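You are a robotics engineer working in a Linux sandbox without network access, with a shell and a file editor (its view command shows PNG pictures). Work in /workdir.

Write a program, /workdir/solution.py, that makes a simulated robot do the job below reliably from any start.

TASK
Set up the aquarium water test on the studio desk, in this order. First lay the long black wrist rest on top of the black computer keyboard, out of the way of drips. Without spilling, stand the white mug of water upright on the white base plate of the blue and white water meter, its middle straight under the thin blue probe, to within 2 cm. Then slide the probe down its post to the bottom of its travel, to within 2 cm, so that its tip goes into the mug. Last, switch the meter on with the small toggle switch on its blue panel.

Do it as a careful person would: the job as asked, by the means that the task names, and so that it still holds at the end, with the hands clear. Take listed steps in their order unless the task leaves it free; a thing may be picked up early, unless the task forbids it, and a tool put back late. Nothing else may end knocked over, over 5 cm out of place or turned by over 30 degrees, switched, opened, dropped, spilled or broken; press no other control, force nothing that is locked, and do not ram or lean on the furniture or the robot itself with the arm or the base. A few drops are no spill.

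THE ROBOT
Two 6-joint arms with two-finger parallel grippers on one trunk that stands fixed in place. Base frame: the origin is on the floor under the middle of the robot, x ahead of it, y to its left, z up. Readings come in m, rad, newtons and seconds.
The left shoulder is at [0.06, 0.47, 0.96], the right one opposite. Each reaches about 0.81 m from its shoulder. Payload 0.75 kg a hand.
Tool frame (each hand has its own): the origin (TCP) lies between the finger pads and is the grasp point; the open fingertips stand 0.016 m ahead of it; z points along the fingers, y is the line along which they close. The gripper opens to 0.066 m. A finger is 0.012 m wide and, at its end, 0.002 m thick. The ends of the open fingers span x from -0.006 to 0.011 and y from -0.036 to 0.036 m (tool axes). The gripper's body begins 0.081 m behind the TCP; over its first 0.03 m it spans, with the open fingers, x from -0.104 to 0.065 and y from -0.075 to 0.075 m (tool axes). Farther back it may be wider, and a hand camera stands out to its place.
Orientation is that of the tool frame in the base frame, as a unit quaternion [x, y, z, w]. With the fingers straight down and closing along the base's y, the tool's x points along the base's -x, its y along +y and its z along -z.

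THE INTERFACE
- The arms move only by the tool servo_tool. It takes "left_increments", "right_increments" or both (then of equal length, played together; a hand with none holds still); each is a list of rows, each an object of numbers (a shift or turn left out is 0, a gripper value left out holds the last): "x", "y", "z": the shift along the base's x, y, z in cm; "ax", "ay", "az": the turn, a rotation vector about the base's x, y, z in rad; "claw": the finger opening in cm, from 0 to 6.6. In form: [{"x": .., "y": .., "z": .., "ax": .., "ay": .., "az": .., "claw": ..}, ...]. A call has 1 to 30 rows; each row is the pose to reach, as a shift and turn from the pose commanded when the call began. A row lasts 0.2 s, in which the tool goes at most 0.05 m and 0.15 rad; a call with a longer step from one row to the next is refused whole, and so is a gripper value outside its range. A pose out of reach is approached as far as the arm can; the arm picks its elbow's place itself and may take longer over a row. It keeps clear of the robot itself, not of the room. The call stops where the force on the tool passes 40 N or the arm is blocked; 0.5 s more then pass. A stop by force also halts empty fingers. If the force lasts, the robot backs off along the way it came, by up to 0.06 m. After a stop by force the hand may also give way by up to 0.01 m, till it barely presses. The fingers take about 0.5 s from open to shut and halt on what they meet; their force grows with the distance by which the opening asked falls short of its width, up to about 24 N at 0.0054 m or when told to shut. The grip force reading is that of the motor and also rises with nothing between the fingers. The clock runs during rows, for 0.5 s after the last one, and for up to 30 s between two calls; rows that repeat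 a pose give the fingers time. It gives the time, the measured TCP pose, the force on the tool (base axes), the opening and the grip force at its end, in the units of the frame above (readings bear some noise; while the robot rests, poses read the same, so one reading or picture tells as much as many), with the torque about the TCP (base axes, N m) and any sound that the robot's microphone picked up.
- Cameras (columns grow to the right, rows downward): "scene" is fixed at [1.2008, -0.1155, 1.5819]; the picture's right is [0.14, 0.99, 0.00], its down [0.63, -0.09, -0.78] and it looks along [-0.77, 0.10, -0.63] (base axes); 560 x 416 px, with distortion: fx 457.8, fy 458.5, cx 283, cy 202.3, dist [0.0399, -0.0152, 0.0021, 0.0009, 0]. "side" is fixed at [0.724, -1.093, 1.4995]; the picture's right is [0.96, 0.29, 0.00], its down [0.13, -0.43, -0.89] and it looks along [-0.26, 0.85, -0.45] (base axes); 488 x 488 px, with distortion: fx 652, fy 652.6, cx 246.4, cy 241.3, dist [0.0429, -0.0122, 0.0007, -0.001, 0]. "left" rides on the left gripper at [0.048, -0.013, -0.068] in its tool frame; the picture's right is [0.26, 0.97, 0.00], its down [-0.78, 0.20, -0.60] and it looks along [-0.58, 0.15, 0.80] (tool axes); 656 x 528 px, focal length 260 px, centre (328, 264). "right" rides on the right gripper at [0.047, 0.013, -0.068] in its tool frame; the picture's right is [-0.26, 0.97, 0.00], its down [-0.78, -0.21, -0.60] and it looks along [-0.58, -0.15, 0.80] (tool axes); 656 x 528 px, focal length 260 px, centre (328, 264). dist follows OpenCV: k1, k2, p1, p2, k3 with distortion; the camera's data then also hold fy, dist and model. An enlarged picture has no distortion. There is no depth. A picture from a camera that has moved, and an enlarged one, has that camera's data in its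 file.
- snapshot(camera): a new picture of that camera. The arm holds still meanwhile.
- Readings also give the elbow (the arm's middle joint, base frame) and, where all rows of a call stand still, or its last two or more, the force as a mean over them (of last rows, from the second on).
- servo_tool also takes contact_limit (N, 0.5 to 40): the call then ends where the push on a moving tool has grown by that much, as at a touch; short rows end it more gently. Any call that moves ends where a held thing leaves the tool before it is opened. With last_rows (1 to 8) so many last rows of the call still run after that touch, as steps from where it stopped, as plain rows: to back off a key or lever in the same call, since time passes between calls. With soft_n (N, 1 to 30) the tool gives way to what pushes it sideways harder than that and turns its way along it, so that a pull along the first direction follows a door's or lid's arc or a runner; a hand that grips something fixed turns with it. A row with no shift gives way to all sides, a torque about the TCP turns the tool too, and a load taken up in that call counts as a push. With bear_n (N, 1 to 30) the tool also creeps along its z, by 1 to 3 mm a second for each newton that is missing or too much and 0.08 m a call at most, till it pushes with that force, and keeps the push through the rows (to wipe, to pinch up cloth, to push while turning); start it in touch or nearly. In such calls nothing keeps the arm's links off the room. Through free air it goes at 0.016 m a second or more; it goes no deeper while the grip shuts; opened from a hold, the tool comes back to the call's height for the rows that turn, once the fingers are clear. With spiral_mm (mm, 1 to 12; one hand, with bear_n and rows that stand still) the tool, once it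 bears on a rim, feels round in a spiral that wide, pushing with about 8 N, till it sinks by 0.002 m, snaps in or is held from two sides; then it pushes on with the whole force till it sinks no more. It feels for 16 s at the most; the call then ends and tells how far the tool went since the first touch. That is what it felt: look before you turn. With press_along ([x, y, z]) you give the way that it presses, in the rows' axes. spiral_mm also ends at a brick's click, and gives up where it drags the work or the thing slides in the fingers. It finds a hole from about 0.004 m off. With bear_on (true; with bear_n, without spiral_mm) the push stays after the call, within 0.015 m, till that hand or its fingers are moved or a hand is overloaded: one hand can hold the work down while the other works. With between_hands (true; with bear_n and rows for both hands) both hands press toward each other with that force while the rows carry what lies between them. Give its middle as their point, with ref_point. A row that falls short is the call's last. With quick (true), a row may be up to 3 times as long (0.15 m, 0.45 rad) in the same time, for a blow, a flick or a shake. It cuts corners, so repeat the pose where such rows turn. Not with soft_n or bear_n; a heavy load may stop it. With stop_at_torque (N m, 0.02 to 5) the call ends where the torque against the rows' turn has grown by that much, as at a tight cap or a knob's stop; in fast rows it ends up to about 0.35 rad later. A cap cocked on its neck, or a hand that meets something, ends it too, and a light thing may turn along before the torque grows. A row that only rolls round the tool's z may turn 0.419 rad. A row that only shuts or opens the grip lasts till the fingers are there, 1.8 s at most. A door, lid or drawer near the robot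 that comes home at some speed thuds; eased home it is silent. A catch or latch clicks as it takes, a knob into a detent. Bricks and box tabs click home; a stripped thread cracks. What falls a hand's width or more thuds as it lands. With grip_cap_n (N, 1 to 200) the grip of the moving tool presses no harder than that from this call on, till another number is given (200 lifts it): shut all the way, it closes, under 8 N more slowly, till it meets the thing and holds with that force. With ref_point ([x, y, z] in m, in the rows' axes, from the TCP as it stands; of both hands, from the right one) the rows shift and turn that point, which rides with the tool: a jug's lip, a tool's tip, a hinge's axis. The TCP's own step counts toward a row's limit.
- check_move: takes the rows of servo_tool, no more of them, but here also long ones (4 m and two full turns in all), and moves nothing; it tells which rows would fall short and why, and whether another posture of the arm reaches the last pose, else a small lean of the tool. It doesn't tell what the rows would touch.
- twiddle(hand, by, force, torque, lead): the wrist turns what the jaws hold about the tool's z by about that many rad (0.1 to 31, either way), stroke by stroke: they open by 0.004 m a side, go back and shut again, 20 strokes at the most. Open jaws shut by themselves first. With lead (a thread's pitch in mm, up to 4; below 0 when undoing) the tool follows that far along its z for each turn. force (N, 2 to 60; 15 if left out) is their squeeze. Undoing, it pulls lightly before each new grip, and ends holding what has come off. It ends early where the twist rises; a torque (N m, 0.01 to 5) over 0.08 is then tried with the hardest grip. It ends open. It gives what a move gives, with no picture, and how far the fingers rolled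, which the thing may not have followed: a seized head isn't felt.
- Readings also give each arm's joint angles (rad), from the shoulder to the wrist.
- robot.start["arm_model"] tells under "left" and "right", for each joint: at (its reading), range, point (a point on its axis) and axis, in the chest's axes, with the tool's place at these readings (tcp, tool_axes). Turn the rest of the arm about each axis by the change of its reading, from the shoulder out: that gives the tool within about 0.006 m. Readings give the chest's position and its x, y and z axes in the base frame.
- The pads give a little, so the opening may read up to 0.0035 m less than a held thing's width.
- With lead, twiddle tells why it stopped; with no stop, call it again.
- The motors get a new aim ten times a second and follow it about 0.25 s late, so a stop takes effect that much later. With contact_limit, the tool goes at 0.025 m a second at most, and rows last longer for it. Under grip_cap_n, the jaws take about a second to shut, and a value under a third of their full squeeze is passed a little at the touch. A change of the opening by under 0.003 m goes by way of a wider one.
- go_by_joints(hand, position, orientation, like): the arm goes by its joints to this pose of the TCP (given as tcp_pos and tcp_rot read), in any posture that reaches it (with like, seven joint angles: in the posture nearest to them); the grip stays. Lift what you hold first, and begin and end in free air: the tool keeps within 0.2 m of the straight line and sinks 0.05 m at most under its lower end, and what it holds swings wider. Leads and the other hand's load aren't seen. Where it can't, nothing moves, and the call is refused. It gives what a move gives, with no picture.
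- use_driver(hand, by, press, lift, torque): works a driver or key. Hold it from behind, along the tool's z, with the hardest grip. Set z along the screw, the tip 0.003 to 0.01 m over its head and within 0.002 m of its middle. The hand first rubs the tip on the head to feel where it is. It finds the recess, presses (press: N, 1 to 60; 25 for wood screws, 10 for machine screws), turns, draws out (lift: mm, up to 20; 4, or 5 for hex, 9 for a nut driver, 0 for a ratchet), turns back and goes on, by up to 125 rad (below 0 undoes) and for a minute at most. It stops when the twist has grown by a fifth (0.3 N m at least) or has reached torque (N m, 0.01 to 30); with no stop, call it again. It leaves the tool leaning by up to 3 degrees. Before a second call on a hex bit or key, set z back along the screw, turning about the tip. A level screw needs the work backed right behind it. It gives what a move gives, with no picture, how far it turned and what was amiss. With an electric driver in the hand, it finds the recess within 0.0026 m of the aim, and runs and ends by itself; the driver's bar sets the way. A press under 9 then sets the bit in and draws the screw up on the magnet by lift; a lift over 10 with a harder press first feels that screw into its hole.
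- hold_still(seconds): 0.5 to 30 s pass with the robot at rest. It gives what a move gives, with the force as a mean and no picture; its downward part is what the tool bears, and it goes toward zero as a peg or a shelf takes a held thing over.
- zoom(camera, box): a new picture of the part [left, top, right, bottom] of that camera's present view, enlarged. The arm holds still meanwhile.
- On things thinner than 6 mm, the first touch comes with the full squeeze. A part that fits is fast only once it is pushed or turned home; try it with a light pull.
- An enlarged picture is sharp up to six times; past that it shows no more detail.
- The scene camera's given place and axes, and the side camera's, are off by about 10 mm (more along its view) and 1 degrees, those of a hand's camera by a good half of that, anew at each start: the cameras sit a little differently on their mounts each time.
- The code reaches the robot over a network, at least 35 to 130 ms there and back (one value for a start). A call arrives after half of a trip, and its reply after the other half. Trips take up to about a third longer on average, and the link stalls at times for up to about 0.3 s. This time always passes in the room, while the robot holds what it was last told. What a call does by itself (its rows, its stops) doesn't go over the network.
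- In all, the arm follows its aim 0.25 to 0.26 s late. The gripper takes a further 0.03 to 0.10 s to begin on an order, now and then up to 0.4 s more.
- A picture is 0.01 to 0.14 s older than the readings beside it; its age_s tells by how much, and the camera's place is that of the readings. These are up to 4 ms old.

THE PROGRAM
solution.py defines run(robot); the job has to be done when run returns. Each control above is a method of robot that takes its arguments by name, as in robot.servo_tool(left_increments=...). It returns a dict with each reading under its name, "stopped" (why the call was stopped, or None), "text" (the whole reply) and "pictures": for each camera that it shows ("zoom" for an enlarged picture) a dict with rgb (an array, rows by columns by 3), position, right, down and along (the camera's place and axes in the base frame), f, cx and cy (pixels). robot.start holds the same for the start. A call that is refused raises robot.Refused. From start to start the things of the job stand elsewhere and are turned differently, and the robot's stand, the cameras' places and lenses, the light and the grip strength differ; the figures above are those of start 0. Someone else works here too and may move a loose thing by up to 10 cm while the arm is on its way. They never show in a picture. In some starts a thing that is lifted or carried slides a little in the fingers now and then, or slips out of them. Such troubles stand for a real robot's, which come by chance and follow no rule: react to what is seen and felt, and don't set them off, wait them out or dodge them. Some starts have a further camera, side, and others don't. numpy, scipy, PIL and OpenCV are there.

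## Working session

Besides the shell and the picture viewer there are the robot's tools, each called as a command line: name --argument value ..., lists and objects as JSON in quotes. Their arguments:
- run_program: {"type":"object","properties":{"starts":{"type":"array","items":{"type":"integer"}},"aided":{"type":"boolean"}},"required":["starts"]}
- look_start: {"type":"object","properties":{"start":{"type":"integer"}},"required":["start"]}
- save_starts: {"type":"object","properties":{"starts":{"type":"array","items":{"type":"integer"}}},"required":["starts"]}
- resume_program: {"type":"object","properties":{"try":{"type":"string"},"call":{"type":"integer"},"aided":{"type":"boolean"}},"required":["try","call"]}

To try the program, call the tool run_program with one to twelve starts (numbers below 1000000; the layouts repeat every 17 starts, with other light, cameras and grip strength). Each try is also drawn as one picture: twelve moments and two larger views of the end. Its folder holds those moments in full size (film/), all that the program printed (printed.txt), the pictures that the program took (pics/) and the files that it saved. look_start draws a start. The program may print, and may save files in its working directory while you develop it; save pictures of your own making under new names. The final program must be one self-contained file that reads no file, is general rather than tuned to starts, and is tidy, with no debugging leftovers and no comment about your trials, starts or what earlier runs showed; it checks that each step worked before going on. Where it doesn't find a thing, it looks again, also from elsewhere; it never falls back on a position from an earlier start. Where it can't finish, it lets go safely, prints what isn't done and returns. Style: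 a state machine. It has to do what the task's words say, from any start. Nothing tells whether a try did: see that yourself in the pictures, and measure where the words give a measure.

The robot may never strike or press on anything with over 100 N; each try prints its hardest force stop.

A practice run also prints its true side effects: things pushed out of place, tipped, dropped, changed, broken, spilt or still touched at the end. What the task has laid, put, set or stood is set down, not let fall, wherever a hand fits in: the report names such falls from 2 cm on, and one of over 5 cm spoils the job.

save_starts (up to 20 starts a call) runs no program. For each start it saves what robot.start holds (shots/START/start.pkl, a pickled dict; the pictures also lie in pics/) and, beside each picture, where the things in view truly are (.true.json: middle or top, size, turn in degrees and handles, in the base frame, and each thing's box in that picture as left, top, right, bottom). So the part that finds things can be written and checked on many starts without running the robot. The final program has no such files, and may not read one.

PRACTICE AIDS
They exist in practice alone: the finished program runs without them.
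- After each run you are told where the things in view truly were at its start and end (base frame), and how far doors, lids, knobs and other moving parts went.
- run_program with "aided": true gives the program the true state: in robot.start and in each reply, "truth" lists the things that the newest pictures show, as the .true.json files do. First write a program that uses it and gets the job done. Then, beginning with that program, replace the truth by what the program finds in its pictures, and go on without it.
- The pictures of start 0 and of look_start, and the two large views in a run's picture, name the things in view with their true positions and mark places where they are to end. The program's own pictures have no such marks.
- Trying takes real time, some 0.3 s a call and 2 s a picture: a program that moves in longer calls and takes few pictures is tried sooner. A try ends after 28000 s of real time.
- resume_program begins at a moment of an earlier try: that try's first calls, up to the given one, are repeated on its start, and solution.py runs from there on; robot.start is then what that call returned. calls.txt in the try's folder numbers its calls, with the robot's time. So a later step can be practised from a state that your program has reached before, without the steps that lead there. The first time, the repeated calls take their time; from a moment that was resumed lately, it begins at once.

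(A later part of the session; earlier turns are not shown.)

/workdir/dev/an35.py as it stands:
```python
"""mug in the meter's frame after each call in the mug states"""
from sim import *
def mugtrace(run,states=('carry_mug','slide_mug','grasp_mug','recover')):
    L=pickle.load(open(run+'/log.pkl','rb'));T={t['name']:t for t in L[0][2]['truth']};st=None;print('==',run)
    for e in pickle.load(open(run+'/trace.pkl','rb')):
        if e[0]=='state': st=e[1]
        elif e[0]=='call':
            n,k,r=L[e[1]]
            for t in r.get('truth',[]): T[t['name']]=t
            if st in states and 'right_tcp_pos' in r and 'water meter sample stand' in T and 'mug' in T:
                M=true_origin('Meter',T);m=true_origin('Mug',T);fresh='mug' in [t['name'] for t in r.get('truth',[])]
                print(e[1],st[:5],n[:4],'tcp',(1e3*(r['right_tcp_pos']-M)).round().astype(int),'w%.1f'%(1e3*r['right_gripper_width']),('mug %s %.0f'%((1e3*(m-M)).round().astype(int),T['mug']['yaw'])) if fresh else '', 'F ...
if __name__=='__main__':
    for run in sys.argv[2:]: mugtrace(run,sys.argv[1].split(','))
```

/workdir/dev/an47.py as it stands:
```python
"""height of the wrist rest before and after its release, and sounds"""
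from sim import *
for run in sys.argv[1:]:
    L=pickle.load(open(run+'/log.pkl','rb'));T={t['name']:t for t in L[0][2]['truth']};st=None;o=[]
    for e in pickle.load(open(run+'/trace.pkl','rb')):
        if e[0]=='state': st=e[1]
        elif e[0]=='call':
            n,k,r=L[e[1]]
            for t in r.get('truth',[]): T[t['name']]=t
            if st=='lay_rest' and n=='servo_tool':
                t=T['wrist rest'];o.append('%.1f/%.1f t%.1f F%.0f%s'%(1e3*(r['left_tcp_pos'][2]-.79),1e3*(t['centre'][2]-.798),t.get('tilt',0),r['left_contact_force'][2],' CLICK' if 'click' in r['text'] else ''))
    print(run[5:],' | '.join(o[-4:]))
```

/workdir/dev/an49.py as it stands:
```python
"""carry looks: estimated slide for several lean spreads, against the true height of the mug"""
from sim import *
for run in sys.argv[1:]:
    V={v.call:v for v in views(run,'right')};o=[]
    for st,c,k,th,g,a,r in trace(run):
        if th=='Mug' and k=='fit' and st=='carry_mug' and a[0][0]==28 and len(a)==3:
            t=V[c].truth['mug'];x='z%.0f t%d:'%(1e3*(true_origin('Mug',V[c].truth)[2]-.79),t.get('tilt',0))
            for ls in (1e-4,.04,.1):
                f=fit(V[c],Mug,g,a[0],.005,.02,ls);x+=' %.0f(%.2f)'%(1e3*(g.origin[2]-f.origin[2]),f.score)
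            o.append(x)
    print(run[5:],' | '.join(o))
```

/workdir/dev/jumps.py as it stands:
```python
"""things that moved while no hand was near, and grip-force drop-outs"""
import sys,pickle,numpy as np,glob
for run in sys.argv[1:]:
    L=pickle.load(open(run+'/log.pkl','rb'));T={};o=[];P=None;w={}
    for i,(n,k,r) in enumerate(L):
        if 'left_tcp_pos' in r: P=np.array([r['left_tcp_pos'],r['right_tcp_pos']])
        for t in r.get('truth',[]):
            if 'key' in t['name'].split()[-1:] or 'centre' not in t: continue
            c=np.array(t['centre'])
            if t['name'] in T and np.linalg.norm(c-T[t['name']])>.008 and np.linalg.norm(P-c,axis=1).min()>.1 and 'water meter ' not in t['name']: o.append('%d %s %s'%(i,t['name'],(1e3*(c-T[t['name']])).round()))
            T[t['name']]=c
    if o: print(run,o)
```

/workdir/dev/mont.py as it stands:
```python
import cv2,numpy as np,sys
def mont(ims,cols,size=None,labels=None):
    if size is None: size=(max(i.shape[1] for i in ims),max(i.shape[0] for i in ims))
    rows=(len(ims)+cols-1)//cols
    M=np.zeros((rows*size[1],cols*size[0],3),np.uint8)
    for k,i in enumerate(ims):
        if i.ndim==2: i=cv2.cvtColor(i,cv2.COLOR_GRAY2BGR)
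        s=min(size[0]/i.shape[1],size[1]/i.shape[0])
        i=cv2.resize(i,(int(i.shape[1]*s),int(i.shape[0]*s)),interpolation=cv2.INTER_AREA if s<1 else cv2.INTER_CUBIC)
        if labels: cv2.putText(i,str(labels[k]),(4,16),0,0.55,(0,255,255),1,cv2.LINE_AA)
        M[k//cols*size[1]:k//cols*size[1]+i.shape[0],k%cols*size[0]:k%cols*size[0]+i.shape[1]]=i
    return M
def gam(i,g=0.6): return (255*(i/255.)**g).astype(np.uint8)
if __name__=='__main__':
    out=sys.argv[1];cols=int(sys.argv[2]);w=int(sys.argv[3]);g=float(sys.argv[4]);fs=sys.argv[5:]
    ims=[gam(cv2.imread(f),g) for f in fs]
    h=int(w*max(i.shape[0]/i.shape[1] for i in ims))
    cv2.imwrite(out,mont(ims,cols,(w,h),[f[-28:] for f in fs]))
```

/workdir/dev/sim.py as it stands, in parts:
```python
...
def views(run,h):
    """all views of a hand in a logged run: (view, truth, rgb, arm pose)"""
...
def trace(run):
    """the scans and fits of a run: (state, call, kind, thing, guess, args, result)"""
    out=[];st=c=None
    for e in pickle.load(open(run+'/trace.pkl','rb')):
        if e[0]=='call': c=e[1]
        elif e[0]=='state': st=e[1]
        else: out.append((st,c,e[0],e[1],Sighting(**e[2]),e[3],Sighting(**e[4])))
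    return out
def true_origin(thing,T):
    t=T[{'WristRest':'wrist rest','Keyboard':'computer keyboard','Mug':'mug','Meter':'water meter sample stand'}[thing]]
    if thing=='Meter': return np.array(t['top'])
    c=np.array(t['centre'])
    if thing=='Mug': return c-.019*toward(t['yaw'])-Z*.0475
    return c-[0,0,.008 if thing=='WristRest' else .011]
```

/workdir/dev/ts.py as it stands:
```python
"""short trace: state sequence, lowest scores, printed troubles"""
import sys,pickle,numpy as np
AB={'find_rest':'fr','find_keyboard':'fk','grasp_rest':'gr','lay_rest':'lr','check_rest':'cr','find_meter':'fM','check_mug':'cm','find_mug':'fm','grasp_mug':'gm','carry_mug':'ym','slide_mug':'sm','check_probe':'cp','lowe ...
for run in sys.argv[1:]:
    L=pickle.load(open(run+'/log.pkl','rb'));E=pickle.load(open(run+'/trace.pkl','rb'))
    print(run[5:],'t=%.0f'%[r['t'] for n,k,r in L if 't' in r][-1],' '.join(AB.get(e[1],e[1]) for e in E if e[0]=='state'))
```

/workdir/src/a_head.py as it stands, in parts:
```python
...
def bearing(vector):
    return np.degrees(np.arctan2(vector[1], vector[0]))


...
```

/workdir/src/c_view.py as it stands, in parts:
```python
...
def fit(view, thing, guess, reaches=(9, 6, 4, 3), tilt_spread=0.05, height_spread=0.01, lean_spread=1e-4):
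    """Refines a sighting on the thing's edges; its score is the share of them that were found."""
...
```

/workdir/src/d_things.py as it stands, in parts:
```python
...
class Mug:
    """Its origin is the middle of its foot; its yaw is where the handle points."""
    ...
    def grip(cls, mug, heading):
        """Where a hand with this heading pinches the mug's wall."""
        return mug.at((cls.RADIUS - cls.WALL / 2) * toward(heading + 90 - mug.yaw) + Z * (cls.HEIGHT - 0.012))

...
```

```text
truly, at the end (base frame, m): wrist rest middle [0.572, 0.359, 0.814], turned 90.0 degrees; computer keyboard middle [0.575, 0.372, 0.801], turned -89.0 degrees; mug middle [0.513, -0.205, 0.849], turned -138.0 degrees; water meter sample stand top [0.519, -0.197, 0.802], turned -90.0 degrees; water meter probe middle [0.547, -0.197, 0.928], slid to 0.103 (shut 0.0, open 0.103); water meter power switch middle [0.51, -0.287, 0.854], turned to 50.0 degrees (shut 0.0, open 50.0); stage piano a sharp five key middle [0.327, -0.149, 0.736], turned to -0.0 degrees (shut 0.0, open 3.0); stage piano g sharp five key middle [0.327, -0.123, 0.736], turned to -0.0 degrees (shut 0.0, open 3.0); stage piano f sharp five key middle [0.327, -0.096, 0.736], turned to -0.0 degrees (shut 0.0, open 3.0); stage piano c sharp six key middle [0.327, -0.191, 0.736], turned to -0.0 degrees (shut 0.0, open 3.0); water meter read button middle [0.505, -0.334, 0.845], slid to -0.0 (shut 0.0, open 0.002); stage piano a five key middle [0.289, -0.135, 0.728], turned to -0.0 degrees (shut 0.0, open 3.0); stage piano d sharp six key middle [0.327, -0.219, 0.736], turned to -0.0 degrees (shut 0.0, open 3.0); stage piano b five key middle [0.29, -0.16, 0.728], turned to -0.0 degrees (shut 0.0, open 3.0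); computer keyboard space bar key middle [0.519, 0.446, 0.806], slid to -0.0 (shut 0.0, open 0.002); stage piano g five key middle [0.289, -0.11, 0.728], turned to -0.0 degrees (shut 0.0, open 3.0)
truly, parts that move: water meter probe slides from 0 (shut) to 103 (open) mm: 1.1 at the start, 1.1 to 103 on the way, 103 at the end; water meter power switch turns from 0 (shut) to 50 (open) degrees: -0 at the start, -0 to 50 on the way, 50 at the end; water meter read button slides from 0 (shut) to 2 (open) mm: -0 at the start, -0 to -0 on the way, -0 at the end; computer keyboard space bar key slides from 0 (shut) to 2 (open) mm: -0 at the start, -0 to -0 on the way, -0 at the end; stage piano c sharp two key turns from 0 (shut) to 3 (open) degrees: -0 at the start, -0 to -0 on the way, -0 at the end; stage piano d sharp two key turns from 0 (shut) to 3 (open) degrees: -0 at the start, -0 to -0 on the way, -0 at the end; stage piano a sharp one key turns from 0 (shut) to 3 (open) degrees: -0 at the start, -0 to -0 on the way, -0 at the end; stage piano c sharp six key turns from 0 (shut) to 3 (open) degrees: -0 at the start, -0 to -0 on the way, -0 at the end
   [25] None heard: click, click, click, click
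   [98] None heard: click
The job is done.

start 106: the program ran to its end; ended at 168 s after 108 calls; force stops 0; side effects: none; picture: runs/015_start106/film.png
truly, at the start (base frame, m): wrist rest middle [0.42, 0.36, 0.798], turned -87.0 degrees; computer keyboard middle [0.575, 0.322, 0.801], turned -89.0 degrees; mug middle [0.398, -0.026, 0.837], turned -90.0 degrees; water meter sample stand top [0.52, -0.246, 0.802], turned -90.0 degrees; water meter probe middle [0.548, -0.246, 1.03], slid to 0.0011 (shut 0.0, open 0.103); water meter power switch middle [0.5, -0.336, 0.854], turned to -0.0 degrees (shut 0.0, open 50.0); water meter read button middle [0.505, -0.383, 0.845], slid to -0.0 (shut 0.0, open 0.002); computer keyboard space bar key middle [0.519, 0.396, 0.806], slid to -0.0 (shut 0.0, open 0.002)
truly, at the end (base frame, m): wrist rest middle [0.577, 0.314, 0.814], turned -88.0 degrees; computer keyboard middle [0.575, 0.322, 0.801], turned -89.0 degrees; mug middle [0.515, -0.249, 0.849], turned -137.0 degrees; water meter sample stand top [0.52, -0.247, 0.802], turned -90.0 degrees; water meter probe middle [0.548, -0.247, 0.928], slid to 0.103 (shut 0.0, open 0.103); water meter power switch middle [0.51, -0.337, 0.854], turned to 50.0 degrees (shut 0.0, open 50.0); stage piano f sharp five key middle [0.327, -0.146, 0.736], turned to -0.0 degrees (shut 0.0, open 3.0); stage piano g sharp five key middle [0.327, -0.172, 0.736], turned to -0.0 degrees (shut 0.0, open 3.0); stage piano a sharp five key middle [0.327, -0.199, 0.736], turned to -0.0 degrees (shut 0.0, open 3.0); stage piano d sharp five key middle [0.327, -0.104, 0.736], turned to -0.0 degrees (shut 0.0, open 3.0); stage piano g five key middle [0.289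, -0.16, 0.728], turned to -0.0 degrees (shut 0.0, open 3.0); stage piano c sharp five key middle [0.327, -0.076, 0.736], turned to -0.0 degrees (shut 0.0, open 3.0); stage piano f five key middle [0.29, -0.135, 0.728], turned to -0.0 degrees (shut 0.0, open 3.0); stage piano a five key middle [0.289, -0.185, 0.728], turned to -0.0 degrees (shut 0.0, open 3.0); stage piano c sharp six key middle [0.327, -0.241, 0.736], turned to -0.0 degrees (shut 0.0, open 3.0); stage piano e five key middle [0.291, -0.116, 0.728], turned to -0.0 degrees (shut 0.0, open 3.0)
truly, parts that move: water meter probe slides from 0 (shut) to 103 (open) mm: 1.1 at the start, 1.1 to 103 on the way, 103 at the end; water meter power switch turns from 0 (shut) to 50 (open) degrees: -0 at the start, -0 to 50 on the way, 50 at the end; water meter read button slides from 0 (shut) to 2 (open) mm: -0 at the start, -0 to -0 on the way, -0 at the end; computer keyboard space bar key slides from 0 (shut) to 2 (open) mm: -0 at the start, -0 to -0 on the way, -0 at the end; stage piano f sharp two key turns from 0 (shut) to 3 (open) degrees: -0 at the start, -0 to -0 on the way, -0 at the end; stage piano g sharp two key turns from 0 (shut) to 3 (open) degrees: -0 at the start, -0 to -0 on the way, -0 at the end; stage piano a sharp two key turns from 0 (shut) to 3 (open) degrees: -0 at the start, -0 to -0 on the way, -0 at the end; stage piano d sharp two key turns from 0 (shut) to 3 (open) degrees: -0 at the start, -0 to -0 on the way, -0 at the end
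   [22] None heard: click, click, click, click
   [101] None heard: click
The job is done.

start 107: the program ran to its end; ended at 161 s after 101 calls; force stops 0; side effects: none; picture: runs/015_start107/film.png
truly, at the start (base frame, m): wrist rest middle [0.388, 0.35, 0.798], turned 103.0 degrees; computer keyboard middle [0.575, 0.322, 0.801], turned -89.0 degrees; mug middle [0.376, -0.142, 0.837], turned -90.0 degrees; water meter sample stand top [0.52, -0.246, 0.802], turned -90.0 degrees; water meter probe middle [0.548, -0.246, 1.03], slid to 0.0011 (shut 0.0, open 0.103); water meter power switch middle [0.499, -0.336, 0.854], turned to -0.0 degrees (shut 0.0, open 50.0); computer keyboard space bar key middle [0.519, 0.396, 0.806], slid to -0.0 (shut 0.0, open 0.002); water meter read button middle [0.505, -0.383, 0.845], slid to -0.0 (shut 0.0, open 0.002); stage piano a sharp one key middle [0.327, 0.462, 0.736], turned to -0.0 degrees (shut 0.0, open 3.0); stage piano g sharp one key middle [0.327, 0.488, 0.736], turned to -0.0 degrees (shut 0.0, open 3.0); stage piano f sharp one key middle [0.327, 0.515, 0.736], turned to -0.0 degrees (shut 0.0, open 3.0); computer keyboard z key middle [0.539, 0.504, 0.806], slid to -0.0 (shut 0.0, open 0.002); stage piano c sharp two key middle [0.327, 0.42, 0.736], turned to -0.0 degrees (shut 0.0, open 3.0); stage piano a sharp five key middle [0.327, -0.199, 0.736], turned to -0.0 degrees (shut 0.0, open 3.0); stage piano g sharp five key middle [0.327, -0.173, 0.736], turned to -0.0 degrees (shut 0.0, open 3.0); stage piano c sharp six key middle [0.327, -0.241, 0.736], turned to -0.0 degrees (shut 0.0, open 3.0)
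truly, at the end (base frame, m): wrist rest middle [0.578, 0.323, 0.815], turned 92.0 degrees; computer keyboard middle [0.575, 0.322, 0.801], turned -89.0 degrees; mug middle [0.516, -0.251, 0.849], turned -133.0 degrees; water meter sample stand top [0.52, -0.246, 0.802], turned -90.0 degrees; water meter probe middle [0.548, -0.246, 0.928], slid to 0.103 (shut 0.0, open 0.103); water meter power switch middle [0.511, -0.336, 0.854], turned to 50.0 degrees (shut 0.0, open 50.0); stage piano f sharp five key middle [0.327, -0.146, 0.736], turned to -0.0 degrees (shut 0.0, open 3.0); stage piano g sharp five key middle [0.327, -0.173, 0.736], turned to -0.0 degrees (shut 0.0, open 3.0); stage piano d sharp five key middle [0.327, -0.104, 0.736], turned to -0.0 degrees (shut 0.0, open 3.0); stage piano a sharp five key middle [0.327, -0.199, 0.736], turned to -0.0 degrees (shut 0.0, open 3.0); stage piano c sharp five key middle [0.327, -0.076, 0.736], turned to -0.0 degrees (shut 0.0, open 3.0); stage piano f five key middle [0.29, -0.135, 0.728], turned to -0.0 degrees (shut 0.0, open 3.0); stage piano g five key middle [0.289, -0.16, 0.728], turned to -0.0 degrees (shut 0.0, open 3.0); stage piano e five key middle [0.291, -0.116, 0.728], turned to -0.0 degrees (shut 0.0, open 3.0); stage piano a five key middle [0.289, -0.185, 0.728], turned to -0.0 degrees (shut 0.0, open 3.0); stage piano c sharp six key middle [0.327, -0.241, 0.736], turned to -0.0 degrees (shut 0.0, open 3.0)
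truly, parts that move: water meter probe slides from 0 (shut) to 103 (open) mm: 1.1 at the start, 1.1 to 103 on the way, 103 at the end; water meter power switch turns from 0 (shut) to 50 (open) degrees: -0 at the start, -0 to 50 on the way, 50 at the end; computer keyboard space bar key slides from 0 (shut) to 2 (open) mm: -0 at the start, -0 to -0 on the way, -0 at the end; water meter read button slides from 0 (shut) to 2 (open) mm: -0 at the start, -0 to -0 on the way, -0 at the end; stage piano a sharp one key turns from 0 (shut) to 3 (open) degrees: -0 at the start, -0 to -0 on the way, -0 at the end; stage piano g sharp one key turns from 0 (shut) to 3 (open) degrees: -0 at the start, -0 to -0 on the way, -0 at the end; stage piano f sharp one key turns from 0 (shut) to 3 (open) degrees: -0 at the start, -0 to -0 on the way, -0 at the end; computer keyboard z key slides from 0 (shut) to 2 (open) mm: -0 at the start, -0 to -0 on the way, -0 at the end
   [94] None heard: click
The job is done.

start 108: the program ran to its end; ended at 210 s after 135 calls; force stops 0; side effects: none; picture: runs/015_start108/film.png
truly, at the start (base frame, m): wrist rest middle [0.356, 0.399, 0.798], turned 95.0 degrees; computer keyboard middle [0.536, 0.406, 0.801], turned 87.0 degrees; mug middle [0.395, -0.159, 0.837], turned -90.0 degrees; water meter sample stand top [0.52, -0.246, 0.802], turned -90.0 degrees; water meter probe middle [0.548, -0.246, 1.03], slid to 0.0011 (shut 0.0, open 0.103); water meter power switch middle [0.499, -0.336, 0.854], turned to -0.0 degrees (shut 0.0, open 50.0); water meter read button middle [0.505, -0.383, 0.845], slid to -0.0 (shut 0.0, open 0.002); stage piano a sharp one key middle [0.327, 0.462, 0.736], turned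 to -0.0 degrees (shut 0.0, open 3.0); stage piano g sharp one key middle [0.327, 0.488, 0.736], turned to -0.0 degrees (shut 0.0, open 3.0); stage piano f sharp one key middle [0.327, 0.515, 0.736], turned to -0.0 degrees (shut 0.0, open 3.0); stage piano c sharp two key middle [0.327, 0.42, 0.736], turned to -0.0 degrees (shut 0.0, open 3.0); stage piano a sharp five key middle [0.327, -0.199, 0.736], turned to -0.0 degrees (shut 0.0, open 3.0); stage piano g sharp five key middle [0.327, -0.173, 0.736], turned to -0.0 degrees (shut 0.0, open 3.0); stage piano c sharp six key middle [0.327, -0.241, 0.736], turned to -0.0 degrees (shut 0.0, open 3.0); stage piano a one key middle [0.29, 0.476, 0.728], turned to -0.0 degrees (shut 0.0, open 3.0); stage piano d sharp two key middle [0.327, 0.392, 0.736], turned to -0.0 degrees (shut 0.0, open 3.0)
truly, at the end (base frame, m): wrist rest middle [0.533, 0.399, 0.815], turned 88.0 degrees; computer keyboard middle [0.536, 0.406, 0.801], turned 87.0 degrees; mug middle [0.508, -0.255, 0.849], turned -135.0 degrees; water meter sample stand top [0.518, -0.248, 0.802], turned -89.0 degrees; water meter probe middle [0.546, -0.248, 0.928], slid to 0.103 (shut 0.0, open 0.103); water meter power switch middle [0.51, -0.338, 0.854], turned to 50.0 degrees (shut 0.0, open 50.0); stage piano f sharp five key middle [0.327, -0.146, 0.736], turned to -0.0 degrees (shut 0.0, open 3.0); stage piano g sharp five key middle [0.327, -0.173, 0.736], turned to -0.0 degrees (shut 0.0, open 3.0); stage piano a sharp five key middle [0.327, -0.199, 0.736], turned to -0.0 degrees (shut 0.0, open 3.0); stage piano d sharp five key middle [0.327, -0.104, 0.736], turned to -0.0 degrees (shut 0.0, open 3.0); stage piano c sharp five key middle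 [0.327, -0.076, 0.736], turned to -0.0 degrees (shut 0.0, open 3.0); stage piano g five key middle [0.289, -0.16, 0.728], turned to -0.0 degrees (shut 0.0, open 3.0); stage piano f five key middle [0.29, -0.135, 0.728], turned to -0.0 degrees (shut 0.0, open 3.0); stage piano a five key middle [0.289, -0.185, 0.728], turned to -0.0 degrees (shut 0.0, open 3.0); stage piano e five key middle [0.291, -0.116, 0.728], turned to -0.0 degrees (shut 0.0, open 3.0); stage piano c sharp six key middle [0.327, -0.241, 0.736], turned to -0.0 degrees (shut 0.0, open 3.0)
truly, parts that move: water meter probe slides from 0 (shut) to 103 (open) mm: 1.1 at the start, 1.1 to 103 on the way, 103 at the end; water meter power switch turns from 0 (shut) to 50 (open) degrees: -0 at the start, -0 to 50 on the way, 50 at the end; water meter read button slides from 0 (shut) to 2 (open) mm: -0 at the start, -0 to -0 on the way, -0 at the end; stage piano a sharp one key turns from 0 (shut) to 3 (open) degrees: -0 at the start, -0 to -0 on the way, -0 at the end; stage piano g sharp one key turns from 0 (shut) to 3 (open) degrees: -0 at the start, -0 to -0 on the way, -0 at the end; stage piano f sharp one key turns from 0 (shut) to 3 (open) degrees: -0 at the start, -0 to -0 on the way, -0 at the end; stage piano c sharp two key turns from 0 (shut) to 3 (open) degrees: -0 at the start, -0 to -0 on the way, -0 at the end; stage piano a sharp five key turns from 0 (shut) to 3 (open) degrees: -0 at the start, -0 to -0 on the way, -0 at the end
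   [25] None heard: click, click, click, click
check_rest: the wrist rest is not squarely on the keyboard
   [51] None heard: click, click, click, click
slide_mug: the mug is not where it was
   [128] None heard: click
The job is done.

start 109: the program ran to its end; ended at 196 s after 122 calls; force stops 0; side effects: none; picture: runs/015_start109/film.png
truly, at the start (base frame, m): wrist rest middle [0.451, 0.251, 0.798], turned -81.0 degrees; computer keyboard middle [0.625, 0.272, 0.801], turned -89.0 degrees; mug middle [0.423, -0.211, 0.837], turned -90.0 degrees; water meter sample stand top [0.57, -0.296, 0.802], turned -90.0 degrees; water meter probe middle [0.598, -0.296, 1.03], slid to 0.0011 (shut 0.0, open 0.103); water meter power switch middle [0.549, -0.386, 0.854], turned to -0.0 degrees (shut 0.0, open 50.0); stage piano f sharp one key middle [0.377, 0.465, 0.736], turned to -0.0 degrees (shut 0.0, open 3.0); water meter read button middle [0.555, -0.433, 0.845], slid to -0.0 (shut 0.0, open 0.002); stage piano g sharp one key middle [0.377, 0.438, 0.736], turned to -0.0 degrees (shut 0.0, open 3.0); stage piano d sharp one key middle [0.377, 0.507, 0.736], turned to -0.0 degrees (shut 0.0, open 3.0); stage piano f one key middle [0.34, 0.476, 0.728], turned to -0.0 degrees (shut 0.0, open 3.0); stage piano g one key middle [0.34, 0.451, 0.728], turned to -0.0 degrees (shut 0.0, open 3.0); stage piano e one key middle [0.341, 0.495, 0.728], turned to -0.0 degrees (shut 0.0, open 3.0); stage piano a sharp one key middle [0.377, 0.412, 0.736], turned to -0.0 degrees (shut 0.0, open 3.0); stage piano c sharp six key middle [0.377, -0.291, 0.736], turned to -0.0 degrees (shut 0.0, open 3.0); stage piano a one key middle [0.34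, 0.426, 0.728], turned to -0.0 degrees (shut 0.0, open 3.0)
truly, at the end (base frame, m): wrist rest middle [0.623, 0.27, 0.815], turned -89.0 degrees; computer keyboard middle [0.625, 0.272, 0.801], turned -89.0 degrees; mug middle [0.568, -0.298, 0.849], turned -141.0 degrees; water meter sample stand top [0.57, -0.296, 0.802], turned -90.0 degrees; water meter probe middle [0.598, -0.296, 0.928], slid to 0.103 (shut 0.0, open 0.103); water meter power switch middle [0.56, -0.386, 0.854], turned to 50.0 degrees (shut 0.0, open 50.0); stage piano d sharp five key middle [0.377, -0.154, 0.736], turned to -0.0 degrees (shut 0.0, open 3.0); stage piano c sharp five key middle [0.377, -0.126, 0.736], turned to -0.0 degrees (shut 0.0, open 3.0); stage piano d five key middle [0.342, -0.14, 0.728], turned to -0.0 degrees (shut 0.0, open 3.0); stage piano e five key middle [0.341, -0.166, 0.728], turned to -0.0 degrees (shut 0.0, open 3.0); stage piano f sharp five key middle [0.377, -0.196, 0.736], turned to -0.0 degrees (shut 0.0, open 3.0); stage piano c five key middle [0.341, -0.114, 0.728], turned to -0.0 degrees (shut 0.0, open 3.0); stage piano f five key middle [0.34, -0.185, 0.728], turned to -0.0 degrees (shut 0.0, open 3.0); stage piano a sharp four key middle [0.377, -0.084, 0.736], turned to -0.0 degrees (shut 0.0, open 3.0); stage piano b four key middle [0.34, -0.095, 0.728], turned to -0.0 degrees (shut 0.0, open 3.0); stage piano g sharp five key middle [0.377, -0.223, 0.736], turned to -0.0 degrees (shut 0.0, open 3.0)
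truly, parts that move: water meter probe slides from 0 (shut) to 103 (open) mm: 1.1 at the start, 1.1 to 103 on the way, 103 at the end; water meter power switch turns from 0 (shut) to 50 (open) degrees: -0 at the start, -0 to 50 on the way, 50 at the end; stage piano f sharp one key turns from 0 (shut) to 3 (open) degrees: -0 at the start, -0 to -0 on the way, -0 at the end; water meter read button slides from 0 (shut) to 2 (open) mm: -0 at the start, -0 to -0 on the way, -0 at the end; stage piano g sharp one key turns from 0 (shut) to 3 (open) degrees: -0 at the start, -0 to -0 on the way, -0 at the end; stage piano d sharp one key turns from 0 (shut) to 3 (open) degrees: -0 at the start, -0 to -0 on the way, -0 at the end; stage piano f one key turns from 0 (shut) to 3 (open) degrees: -0 at the start, -0 to -0 on the way, -0 at the end; stage piano g one key turns from 0 (shut) to 3 (open) degrees: -0 at the start, -0 to -0 on the way, -0 at the end
   [25] None heard: click
   [115] None heard: click
The job is done.

start 110: the program ran to its end; ended at 158 s after 100 calls; force stops 0; side effects: none; picture: runs/015_start110/film.png
truly, at the start (base frame, m): wrist rest middle [0.515, 0.33, 0.798], turned -89.0 degrees; computer keyboard middle [0.625, 0.322, 0.801], turned -89.0 degrees; mug middle [0.427, -0.126, 0.837], turned -90.0 degrees; water meter sample stand top [0.57, -0.246, 0.802], turned -90.0 degrees; water meter probe middle [0.598, -0.246, 1.03], slid to 0.0011 (shut 0.0, open 0.103); water meter power switch middle [0.549, -0.336, 0.854], turned to -0.0 degrees (shut 0.0, open 50.0); stage piano a sharp one key middle [0.377, 0.462, 0.736], turned to -0.0 degrees (shut 0.0, open 3.0); stage piano g sharp one key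 middle [0.377, 0.488, 0.736], turned to -0.0 degrees (shut 0.0, open 3.0); stage piano a one key middle [0.34, 0.476, 0.728], turned to -0.0 degrees (shut 0.0, open 3.0); stage piano f sharp one key middle [0.377, 0.515, 0.736], turned to -0.0 degrees (shut 0.0, open 3.0); stage piano b one key middle [0.34, 0.45, 0.728], turned to -0.0 degrees (shut 0.0, open 3.0); stage piano c sharp two key middle [0.377, 0.42, 0.736], turned to -0.0 degrees (shut 0.0, open 3.0); stage piano g one key middle [0.34, 0.501, 0.728], turned to -0.0 degrees (shut 0.0, open 3.0); stage piano c two key middle [0.341, 0.431, 0.728], turned to -0.0 degrees (shut 0.0, open 3.0); stage piano f one key middle [0.34, 0.526, 0.728], turned to -0.0 degrees (shut 0.0, open 3.0); stage piano d sharp two key middle [0.377, 0.392, 0.736], turned to -0.0 degrees (shut 0.0, open 3.0)
truly, at the end (base frame, m): wrist rest middle [0.625, 0.328, 0.815], turned -90.0 degrees; computer keyboard middle [0.625, 0.322, 0.801], turned -89.0 degrees; mug middle [0.563, -0.25, 0.849], turned -142.0 degrees; water meter sample stand top [0.568, -0.247, 0.802], turned -89.0 degrees; water meter probe middle [0.596, -0.247, 0.928], slid to 0.103 (shut 0.0, open 0.103); water meter power switch middle [0.559, -0.337, 0.854], turned to 49.9 degrees (shut 0.0, open 50.0); stage piano f sharp five key middle [0.377, -0.146, 0.736], turned to -0.0 degrees (shut 0.0, open 3.0); stage piano g sharp five key middle [0.377, -0.173, 0.736], turned to -0.0 degrees (shut 0.0, open 3.0); stage piano g five key middle [0.339, -0.16, 0.728], turned to -0.0 degrees (shut 0.0, open 3.0); stage piano f five key middle [0.34, -0.135, 0.728], turned to -0.0 degrees (shut 0.0, open 3.0); stage piano d sharp five key middle [0.377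, -0.104, 0.736], turned to -0.0 degrees (shut 0.0, open 3.0); stage piano e five key middle [0.341, -0.116, 0.728], turned to -0.0 degrees (shut 0.0, open 3.0); stage piano a sharp five key middle [0.377, -0.199, 0.736], turned to -0.0 degrees (shut 0.0, open 3.0); stage piano a five key middle [0.339, -0.185, 0.728], turned to -0.0 degrees (shut 0.0, open 3.0); stage piano d five key middle [0.342, -0.09, 0.728], turned to -0.0 degrees (shut 0.0, open 3.0); stage piano c sharp five key middle [0.377, -0.076, 0.736], turned to -0.0 degrees (shut 0.0, open 3.0)
truly, parts that move: water meter probe slides from 0 (shut) to 103 (open) mm: 1.1 at the start, 0.6 to 103 on the way, 103 at the end; water meter power switch turns from 0 (shut) to 50 (open) degrees: -0 at the start, -0 to 49.9 on the way, 49.9 at the end; stage piano a sharp one key turns from 0 (shut) to 3 (open) degrees: -0 at the start, -0 to -0 on the way, -0 at the end; stage piano g sharp one key turns from 0 (shut) to 3 (open) degrees: -0 at the start, -0 to -0 on the way, -0 at the end; stage piano a one key turns from 0 (shut) to 3 (open) degrees: -0 at the start, -0 to -0 on the way, -0 at the end; stage piano f sharp one key turns from 0 (shut) to 3 (open) degrees: -0 at the start, -0 to -0 on the way, -0 at the end; stage piano b one key turns from 0 (shut) to 3 (open) degrees: -0 at the start, -0 to -0 on the way, -0 at the end; stage piano c sharp two key turns from 0 (shut) to 3 (open) degrees: -0 at the start, -0 to -0 on the way, -0 at the end
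   [24] None heard: click, click, click, click
   [93] None heard: click
The job is done.

start 111: the program ran to its end; ended at 216 s after 138 calls; force stops 0; side effects: none; picture: runs/015_start111/film.png
truly, at the start (base frame, m): wrist rest middle [0.465, 0.33, 0.798], turned -89.0 degrees; computer keyboard middle [0.575, 0.322, 0.801], turned -89.0 degrees; mug middle [0.383, -0.199, 0.837], turned -90.0 degrees; water meter sample stand top [0.52, -0.246, 0.802], turned -90.0 degrees; water meter probe middle [0.548, -0.246, 1.03], slid to 0.0011 (shut 0.0, open 0.103); water meter power switch middle [0.5, -0.336, 0.854], turned to -0.0 degrees (shut 0.0, open 50.0); computer keyboard space bar key middle [0.519, 0.396, 0.806], slid to -0.0 (shut 0.0, open 0.002); water meter read button middle [0.505, -0.383, 0.845], slid to -0.0 (shut 0.0, open 0.002); stage piano a sharp one key middle [0.327, 0.462, 0.736], turned to -0.0 degrees (shut 0.0, open 3.0); stage piano g sharp one key middle [0.327, 0.488, 0.736], turned to -0.0 degrees (shut 0.0, open 3.0); stage piano f sharp one key middle [0.327, 0.515, 0.736], turned to -0.0 degrees (shut 0.0, open 3.0); computer keyboard z key middle [0.539, 0.504, 0.806], slid to -0.0 (shut 0.0, open 0.002); stage piano c sharp two key middle [0.327, 0.42, 0.736], turned to -0.0 degrees (shut 0.0, open 3.0); stage piano c sharp six key middle [0.327, -0.241, 0.736], turned to -0.0 degrees (shut 0.0, open 3.0); stage piano a sharp five key middle [0.327, -0.199, 0.736], turned to -0.0 degrees (shut 0.0, open 3.0); stage piano a one key middle [0.289, 0.476, 0.728], turned to -0.0 degrees (shut 0.0, open 3.0)
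truly, at the end (base frame, m): wrist rest middle [0.576, 0.325, 0.815], turned -89.0 degrees; computer keyboard middle [0.575, 0.322, 0.801], turned -89.0 degrees; mug middle [0.506, -0.257, 0.849], turned -157.0 degrees; water meter sample stand top [0.517, -0.249, 0.802], turned -89.0 degrees; water meter probe middle [0.545, -0.248, 0.928], slid to 0.103 (shut 0.0, open 0.103); water meter power switch middle [0.509, -0.339, 0.854], turned to 50.0 degrees (shut 0.0, open 50.0); stage piano f sharp five key middle [0.327, -0.146, 0.736], turned to -0.0 degrees (shut 0.0, open 3.0); stage piano g sharp five key middle [0.327, -0.172, 0.736], turned to -0.0 degrees (shut 0.0, open 3.0); stage piano d sharp five key middle [0.327, -0.104, 0.736], turned to -0.0 degrees (shut 0.0, open 3.0); stage piano a sharp five key middle [0.327, -0.199, 0.736], turned to -0.0 degrees (shut 0.0, open 3.0); stage piano c sharp five key middle [0.327, -0.076, 0.736], turned to -0.0 degrees (shut 0.0, open 3.0); stage piano f five key middle [0.29, -0.135, 0.728], turned to -0.0 degrees (shut 0.0, open 3.0); stage piano g five key middle [0.289, -0.16, 0.728], turned to -0.0 degrees (shut 0.0, open 3.0); stage piano e five key middle [0.291, -0.116, 0.728], turned to -0.0 degrees (shut 0.0, open 3.0); stage piano a five key middle [0.289, -0.185, 0.728], turned to -0.0 degrees (shut 0.0, open 3.0); stage piano d five key middle [0.292, -0.09, 0.728], turned to -0.0 degrees (shut 0.0, open 3.0)
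truly, parts that move: water meter probe slides from 0 (shut) to 103 (open) mm: 1.1 at the start, 1.1 to 103 on the way, 103 at the end; water meter power switch turns from 0 (shut) to 50 (open) degrees: -0 at the start, -0 to 50 on the way, 50 at the end; computer keyboard space bar key slides from 0 (shut) to 2 (open) mm: -0 at the start, -0 to -0 on the way, -0 at the end; water meter read button slides from 0 (shut) to 2 (open) mm: -0 at the start, -0 to -0 on the way, -0 at the end; stage piano a sharp one key turns from 0 (shut) to 3 (open) degrees: -0 at the start, -0 to -0 on the way, -0 at the end; stage piano g sharp one key turns from 0 (shut) to 3 (open) degrees: -0 at the start, -0 to -0 on the way, -0 at the end; stage piano f sharp one key turns from 0 (shut) to 3 (open) degrees: -0 at the start, -0 to -0 on the way, -0 at the end; computer keyboard z key slides from 0 (shut) to 2 (open) mm: -0 at the start, -0 to -0 on the way, -0 at the end
   [23] None heard: click, click, click
carry_mug: the mug slides in the fingers
   [131] None heard: click
The job is done.
```

```bash
cd /workdir && python3 dev/ts.py runs/015*; python3 dev/an47.py runs/015*; python3 dev/jumps.py runs/015*; python3 dev/tr.py runs/015_start108 | grep -E "rest|slide" | cut -c1-300;  for s in 102 103; do python3 dev/tr.py runs/015_start$s | grep -E "slide" | cut -c1-300; done; python3 dev/an49.py runs/015_start101 runs/015_start111
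```

```text
015_start100 t=164 fr fk gr lr cr fM cm fm gm ym cm sm cm cp lp cp cs fs cs end
015_start101 t=168 fr fk gr lr cr fM cm fm gm ym REC fM cm sm cm cp lp cp cs fs cs end
015_start102 t=181 fr fk gr lr cr fM cm fm gm ym cm sm REC fM cm sm cm cp lp cp cs fs cs end
015_start103 t=173 fr fk gr lr cr fM cm fm gm ym cm sm REC fM cm sm cm cp lp cp cs fs cs end
015_start104 t=155 fr fk gr lr cr fM cm fm gm ym cm sm cm cp lp cp cs fs cs end
015_start105 t=172 fr fk gr lr cr fM cm fm gm ym cm sm cm cp lp cp cs fs cs end
015_start106 t=168 fr fk gr lr cr fM cm fm gm ym cm sm cm sm cm cp lp cp cs fs cs end
015_start107 t=161 fr fk gr lr cr fM cm fm gm ym cm sm cm cp lp cp cs fs cs end
015_start108 t=210 fr fk gr lr cr REC fr fk gr lr cr fM cm fm gm ym cm sm REC fM cm sm cm cp lp cp cs fs cs end
015_start109 t=196 fr fk gr lr cr fM cm fm gm ym cm sm cm sm cm sm cm cp lp cp cs fs cs end
015_start110 t=158 fr fk gr lr cr fM cm fm gm ym cm sm cm cp lp cp cs fs cs end
015_start111 t=216 fr fk gr lr cr fM cm fm gm ym REC fM cm fm gm ym cm sm cm sm cm cp lp cp cs fs cs end
015_start100 55.9/35.0 t1.0 F-2 | 41.6/21.0 t1.0 F1 | 41.6/17.0 t1.0 F3 CLICK | 76.9/17.0 t1.0 F-6
015_start101 51.0/32.0 t0.0 F-1 | 42.7/24.0 t1.0 F2 | 42.7/17.0 t1.0 F2 | 80.9/17.0 t1.0 F-8
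015_start102 55.2/36.0 t0.0 F-2 | 43.4/24.0 t1.0 F4 | 41.1/17.0 t1.0 F3 | 72.8/17.0 t1.0 F-8
015_start103 55.9/39.0 t1.0 F-1 | 41.0/24.0 t1.0 F4 | 39.2/16.0 t1.0 F3 | 77.2/16.0 t1.0 F-9
015_start104 56.9/30.0 t1.0 F-2 | 45.0/18.0 t1.0 F4 | 44.1/16.0 t1.0 F2 | 79.1/16.0 t1.0 F-8
015_start105 60.1/36.0 t1.0 F-2 | 48.0/24.0 t1.0 F4 | 45.9/16.0 t1.0 F4 CLICK | 84.1/16.0 t1.0 F-9
015_start106 52.0/34.0 t0.0 F-2 | 44.0/25.0 t0.0 F4 | 42.0/16.0 t1.0 F4 CLICK | 82.5/16.0 t1.0 F-9
015_start107 52.4/34.0 t1.0 F-1 | 41.7/23.0 t0.0 F4 | 41.6/17.0 t1.0 F-1 | 79.3/17.0 t1.0 F-8
015_start108 60.9/44.0 t1.0 F-5 | 44.5/27.0 t1.0 F4 | 44.1/17.0 t1.0 F1 CLICK | 82.9/17.0 t1.0 F-8
015_start109 55.9/37.0 t1.0 F-2 | 41.8/23.0 t0.0 F2 | 43.8/17.0 t1.0 F1 CLICK | 72.9/17.0 t1.0 F-8
015_start110 61.6/39.0 t1.0 F-3 | 47.8/25.0 t0.0 F4 | 47.1/17.0 t1.0 F5 CLICK | 83.9/17.0 t1.0 F-8
015_start111 61.1/39.0 t0.0 F-2 | 46.9/25.0 t0.0 F4 | 46.3/17.0 t1.0 F1 CLICK | 82.0/17.0 t1.0 F-10
find_rest: #2 sWr 0.31
grasp_rest: #9 sWr 0.15 fWr 0.97/74(-2,7,-3) #12 fWr 0.96/73(1,4,-2) #16 fWr 0.97/73(0,4,-2) sKe 0.25(3,5,0) sKe 0.25(4,4,0) #19 fWr 0.98/52(0,4,-2)
lay_rest: #23 sKe 0.07(-8,24,0) sKe 0.12(102,48,0)
check_rest: #28 sWr 0.22 fWr 0.98/83(-1,-50,26) sKe 0.20(0,18,0) sKe 0.20(1,20,0)
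find_rest: #32 sWr 0.42
grasp_rest: #38 sWr 0.23 fWr 0.86/65(-1,1,-1) #40 fWr 0.87/68(0,3,-2) #42 fWr 0.89/68(0,5,-3) sKe 0.21(-4,2,0) sKe 0.21(-3,1,0) #45 fWr 0.80/40(-1,6,-3)
lay_rest: #49 sKe 0.06(-25,-7,0) sKe 0.10(99,-62,0)
check_rest: #54 sWr 0.20 fWr 0.88/84(0,1,0) sKe 0.18(-1,3,0) sKe 0.19(2,-1,0)
slide_mug: #86 fMu 0.68/41(-4,1,-1) #88 fMu 0.56/18(-3,0,-3)
slide_mug: #97 fMu 0.72/43(-3,-1,-2) #99 fMu 0.64/21(-3,0,-3)
slide_mug: #61 fMu 0.70/42(-4,-8,-3) #63 fMu 0.58/15(-2,-9,-6)
slide_mug: #72 fMu 0.67/33(-3,-9,-6) #74 fMu 0.61/17(-2,-9,-6)
slide_mug: #57 fMu 0.82/49(1,9,11) #59 fMu 0.21/8(-4,10,10)
slide_mug: #68 fMu 0.82/49(3,7,4) #70 fMu 0.69/24(3,8,4)
015_start101 
015_start111 
```

```bash
cd /workdir && sed -i 's/ and len(a)==3//' dev/an49.py && python3 dev/an49.py runs/015*; python3 dev/an35.py carry_mug,recover runs/015_start101 runs/015_start111 | head -50; cat dev/sh2.py
```

```text
015_start100 z24 t2: 1(0.83) 0(0.83) 1(0.86) | z22 t2: 0(0.72) 1(0.79) 1(0.79)
015_start101 z27 t2: 2(0.75) 1(0.81) -0(0.93) | z22 t9: 7(0.50) 6(0.50) -0(0.61)
015_start102 z24 t6: 0(0.93) 1(0.93) 1(0.93) | z23 t6: 7(0.72) 8(0.78) 9(0.74)
015_start103 z27 t3: -0(0.75) 0(0.81) -1(0.81) | z23 t1: -0(0.69) 0(0.84) 1(0.84)
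015_start104 z28 t4: 4(0.71) 2(0.90) 2(0.90) | z24 t2: 3(0.83) 2(0.87) 1(0.87)
015_start105 z24 t5: 7(0.80) 3(0.93) 3(0.93) | z26 t5: 5(0.60) 4(0.73) 8(0.74)
015_start106 z25 t2: 0(0.86) 2(0.82) 2(0.93) | z29 t1: 1(0.68) 1(0.68) 1(0.71)
015_start107 z31 t5: 5(0.71) 3(0.90) 2(0.81) | z27 t3: 5(0.67) 3(0.77) 3(0.77)
015_start108 z30 t4: 3(0.82) 0(0.96) 1(0.96) | z24 t3: 3(0.73) 2(0.77) 0(0.63)
015_start109 z30 t5: 0(0.81) 1(0.89) 3(0.96) | z22 t3: 2(0.85) 1(0.85) 1(0.85)
015_start110 z24 t1: 1(0.90) 1(0.90) 6(0.87) | z23 t0: 1(0.83) 1(0.83) 1(0.83)
015_start111 z22 t6: 9(0.83) 9(0.83) 4(1.00) | z24 t5: 8(0.83) 3(0.97) 3(1.00) | z23 t4: 6(0.70) 3(0.83) 3(0.83)
== runs/015_start101
47 carry serv tcp [-153  280   85] w6.5 mug [-139  243   -3] -86 F [  0  -2 -13]
48 carry serv tcp [-153  279   91] w6.4 mug [-138  243    3] -85 F [12 26 -8]
49 carry serv tcp [-151  280   99] w6.4 mug [-136  244   10] -86 F [ -6 -14  -5]
50 carry serv tcp [-101  111  108] w6.5 mug [-118   76   20] -138 F [11 14 -9]
51 carry serv tcp [-101  108  103] w6.5 mug [-118   75   15] -138 F [12 17 -8]
53 carry serv tcp [-21  79 103] w5.6 mug [-34  45  10] -137 F [-17 -15  -5]
55 recov serv tcp [-21  79 103] w5.6 mug [-33  45  10] -137 F [-13 -11  -4]
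56 recov serv tcp [-21  78  95] w5.6 mug [-34  43   2] -136 F [2 3 0]
57 recov serv tcp [-20  79  93] w5.5 mug [-33  44   2] -136 F [0 2 4]
58 recov serv tcp [-19  78  92] w29.8 mug [-27  42  -1] -136 F [-4 -1  2]
59 recov serv tcp [-36  94 137] w29.8 mug [-27  42  -1] -136 F [ 1  0 -8]
== runs/015_start111
45 carry serv tcp [-149   92   85] w5.8 mug [-137   68    0] -88 F [ -1  -1 -15]
46 carry serv tcp [-147   95   92] w5.8 mug [-134   72    7] -88 F [  2   3 -11]
47 carry serv tcp [-97  99  95] w5.8 mug [-112   74   10] -143 F [-13 -16  -5]
49 recov serv tcp [-97  99  95] w5.8 mug [-112   74   10] -143 F [-11 -14  -6]
50 recov serv tcp [-96  99  89] w5.8 mug [-111   74    4] -143 F [3 3 2]
51 recov serv tcp [-96  98  83] w5.8 mug [-112   74   -3] -143 F [3 3 3]
52 recov serv tcp [-96  98  76] w5.8 mug [-112   74  -10] -143 F [3 4 1]
53 recov serv tcp [-96 100  74] w5.6 mug [-111   76  -11] -142 F [3 4 8]
54 recov serv tcp [-96  99  72] w29.3 mug [-105   74  -13] -141 F [2 5 5]
55 recov serv tcp [-114  114  116] w29.3 mug [-105   74  -13] -141 F [ 0 -2 -9]
74 carry serv tcp [-97 105  85] w7.0 mug [-103   78   -1] -138 F [  0  -2 -15]
75 carry serv tcp [-93 106  93] w7.0 mug [-99  78   7] -137 F [ -1   1 -15]
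76 carry serv tcp [-105  107   95] w6.7 mug [-110   80    8] -137 F [14 17 -7]
77 carry serv tcp [-95 103 100] w6.7 mug [-111   79   12] -156 F [-13 -16  -6]
79 carry serv tcp [-25  56  99] w6.7 mug [-41  31  11] -157 F [-16 -13  -5]
81 carry serv tcp [-25  56  88] w6.7 mug [-41  31   0] -157 F [4 5 4]
82 carry serv tcp [-24  57  86] w6.7 mug [-40  32   0] -157 F [4 6 8]
83 carry serv tcp [-23  56  83] w30.0 mug [-38  32  -1] -157 F [4 3 5]
84 carry serv tcp [-40  69 129] w30.0 mug [-38  32  -1] -157 F [-2 -3 -9]
import sys; sys.path.insert(0,'dev')
import pickle
from mont import *
run,h=sys.argv[1],sys.argv[2]
L=pickle.load(open(run+'/log.pkl','rb'))
cols=int(sys.argv[3]);w=int(sys.argv[4]);idx=[int(i) for i in sys.argv[5].split(',')]
crop=[int(i) for i in sys.argv[6].split(',')] if len(sys.argv)>6 else [0,0,656,528]
ims=[gam(L[i][2]['pictures'][h]['rgb'][crop[1]:crop[3],crop[0]:crop[2],::-1],.7) for i in idx]
cv2.imwrite('dev/m1.png',mont(ims,cols,(w,int(w*(crop[3]-crop[1])/(crop[2]-crop[0]))),idx))
```

```bash
cd /workdir && cat > dev/an49.py <<'EOF'
"""carry looks: estimated slide at the pinch for several lean spreads"""
from sim import *
R=[]
for run in sys.argv[1:]:
    V={v.call:v for v in views(run,'right')};o=[]
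    for st,c,k,th,g,a,r in trace(run):
        if th=='Mug' and k=='fit' and st=='carry_mug' and a[0][0]==28 and (len(a)==3 or a[3]<.05):
            t=V[c].truth['mug'];x=[1e3*(true_origin('Mug',V[c].truth)[2]-.79),t.get('tilt',0)]
            h=bearing(V[c].hand-g.origin)-90
            for ls in (.04,.07,.1):
                f=fit(V[c],Mug,g,a[0],.005,.02,ls);x+=[1e3*(Mug.grip(g,h)-Mug.grip(f,h))[2],f.score]
            R.append(x)
R=np.array(R);np.set_printoptions(precision=2)
print(R[R[:,0]<18]);ok=R[R[:,0]>=18];print(len(ok),'\nmin',ok.min(0),'\nmax',ok.max(0),'\nstd',ok.std(0))
EOF
python3 dev/an49.py runs/011* runs/013* runs/015*; python3 dev/sh2.py runs/015_start108 left 2 600 28,54; cp dev/m1.png dev/m2.png;  python3 dev/sh2.py runs/015_start108 right 2 500 57,59,68,70
```

```text
[[ 9.5   2.    2.14  0.38  6.32  0.34 -0.16  0.5 ]
 [14.5   4.    8.16  0.79  8.06  0.79  8.    0.79]]
46 
min [22.5   0.   -1.56  0.5  -5.87  0.5  -4.55  0.61] 
max [32.5   9.    9.49  1.   13.29  1.   14.07  1.  ] 
std [2.91 1.96 2.28 0.1  3.5  0.11 4.55 0.11]Traceback (most recent call last):
  File "/workdir/dev/sh2.py", line 8, in <module>
    ims=[gam(L[i][2]['pictures'][h]['rgb'][crop[1]:crop[3],crop[0]:crop[2],::-1],.7) for i in idx]
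             ~~~~~~~~~~~~~~~~~~~^^^
KeyError: 'right'
```

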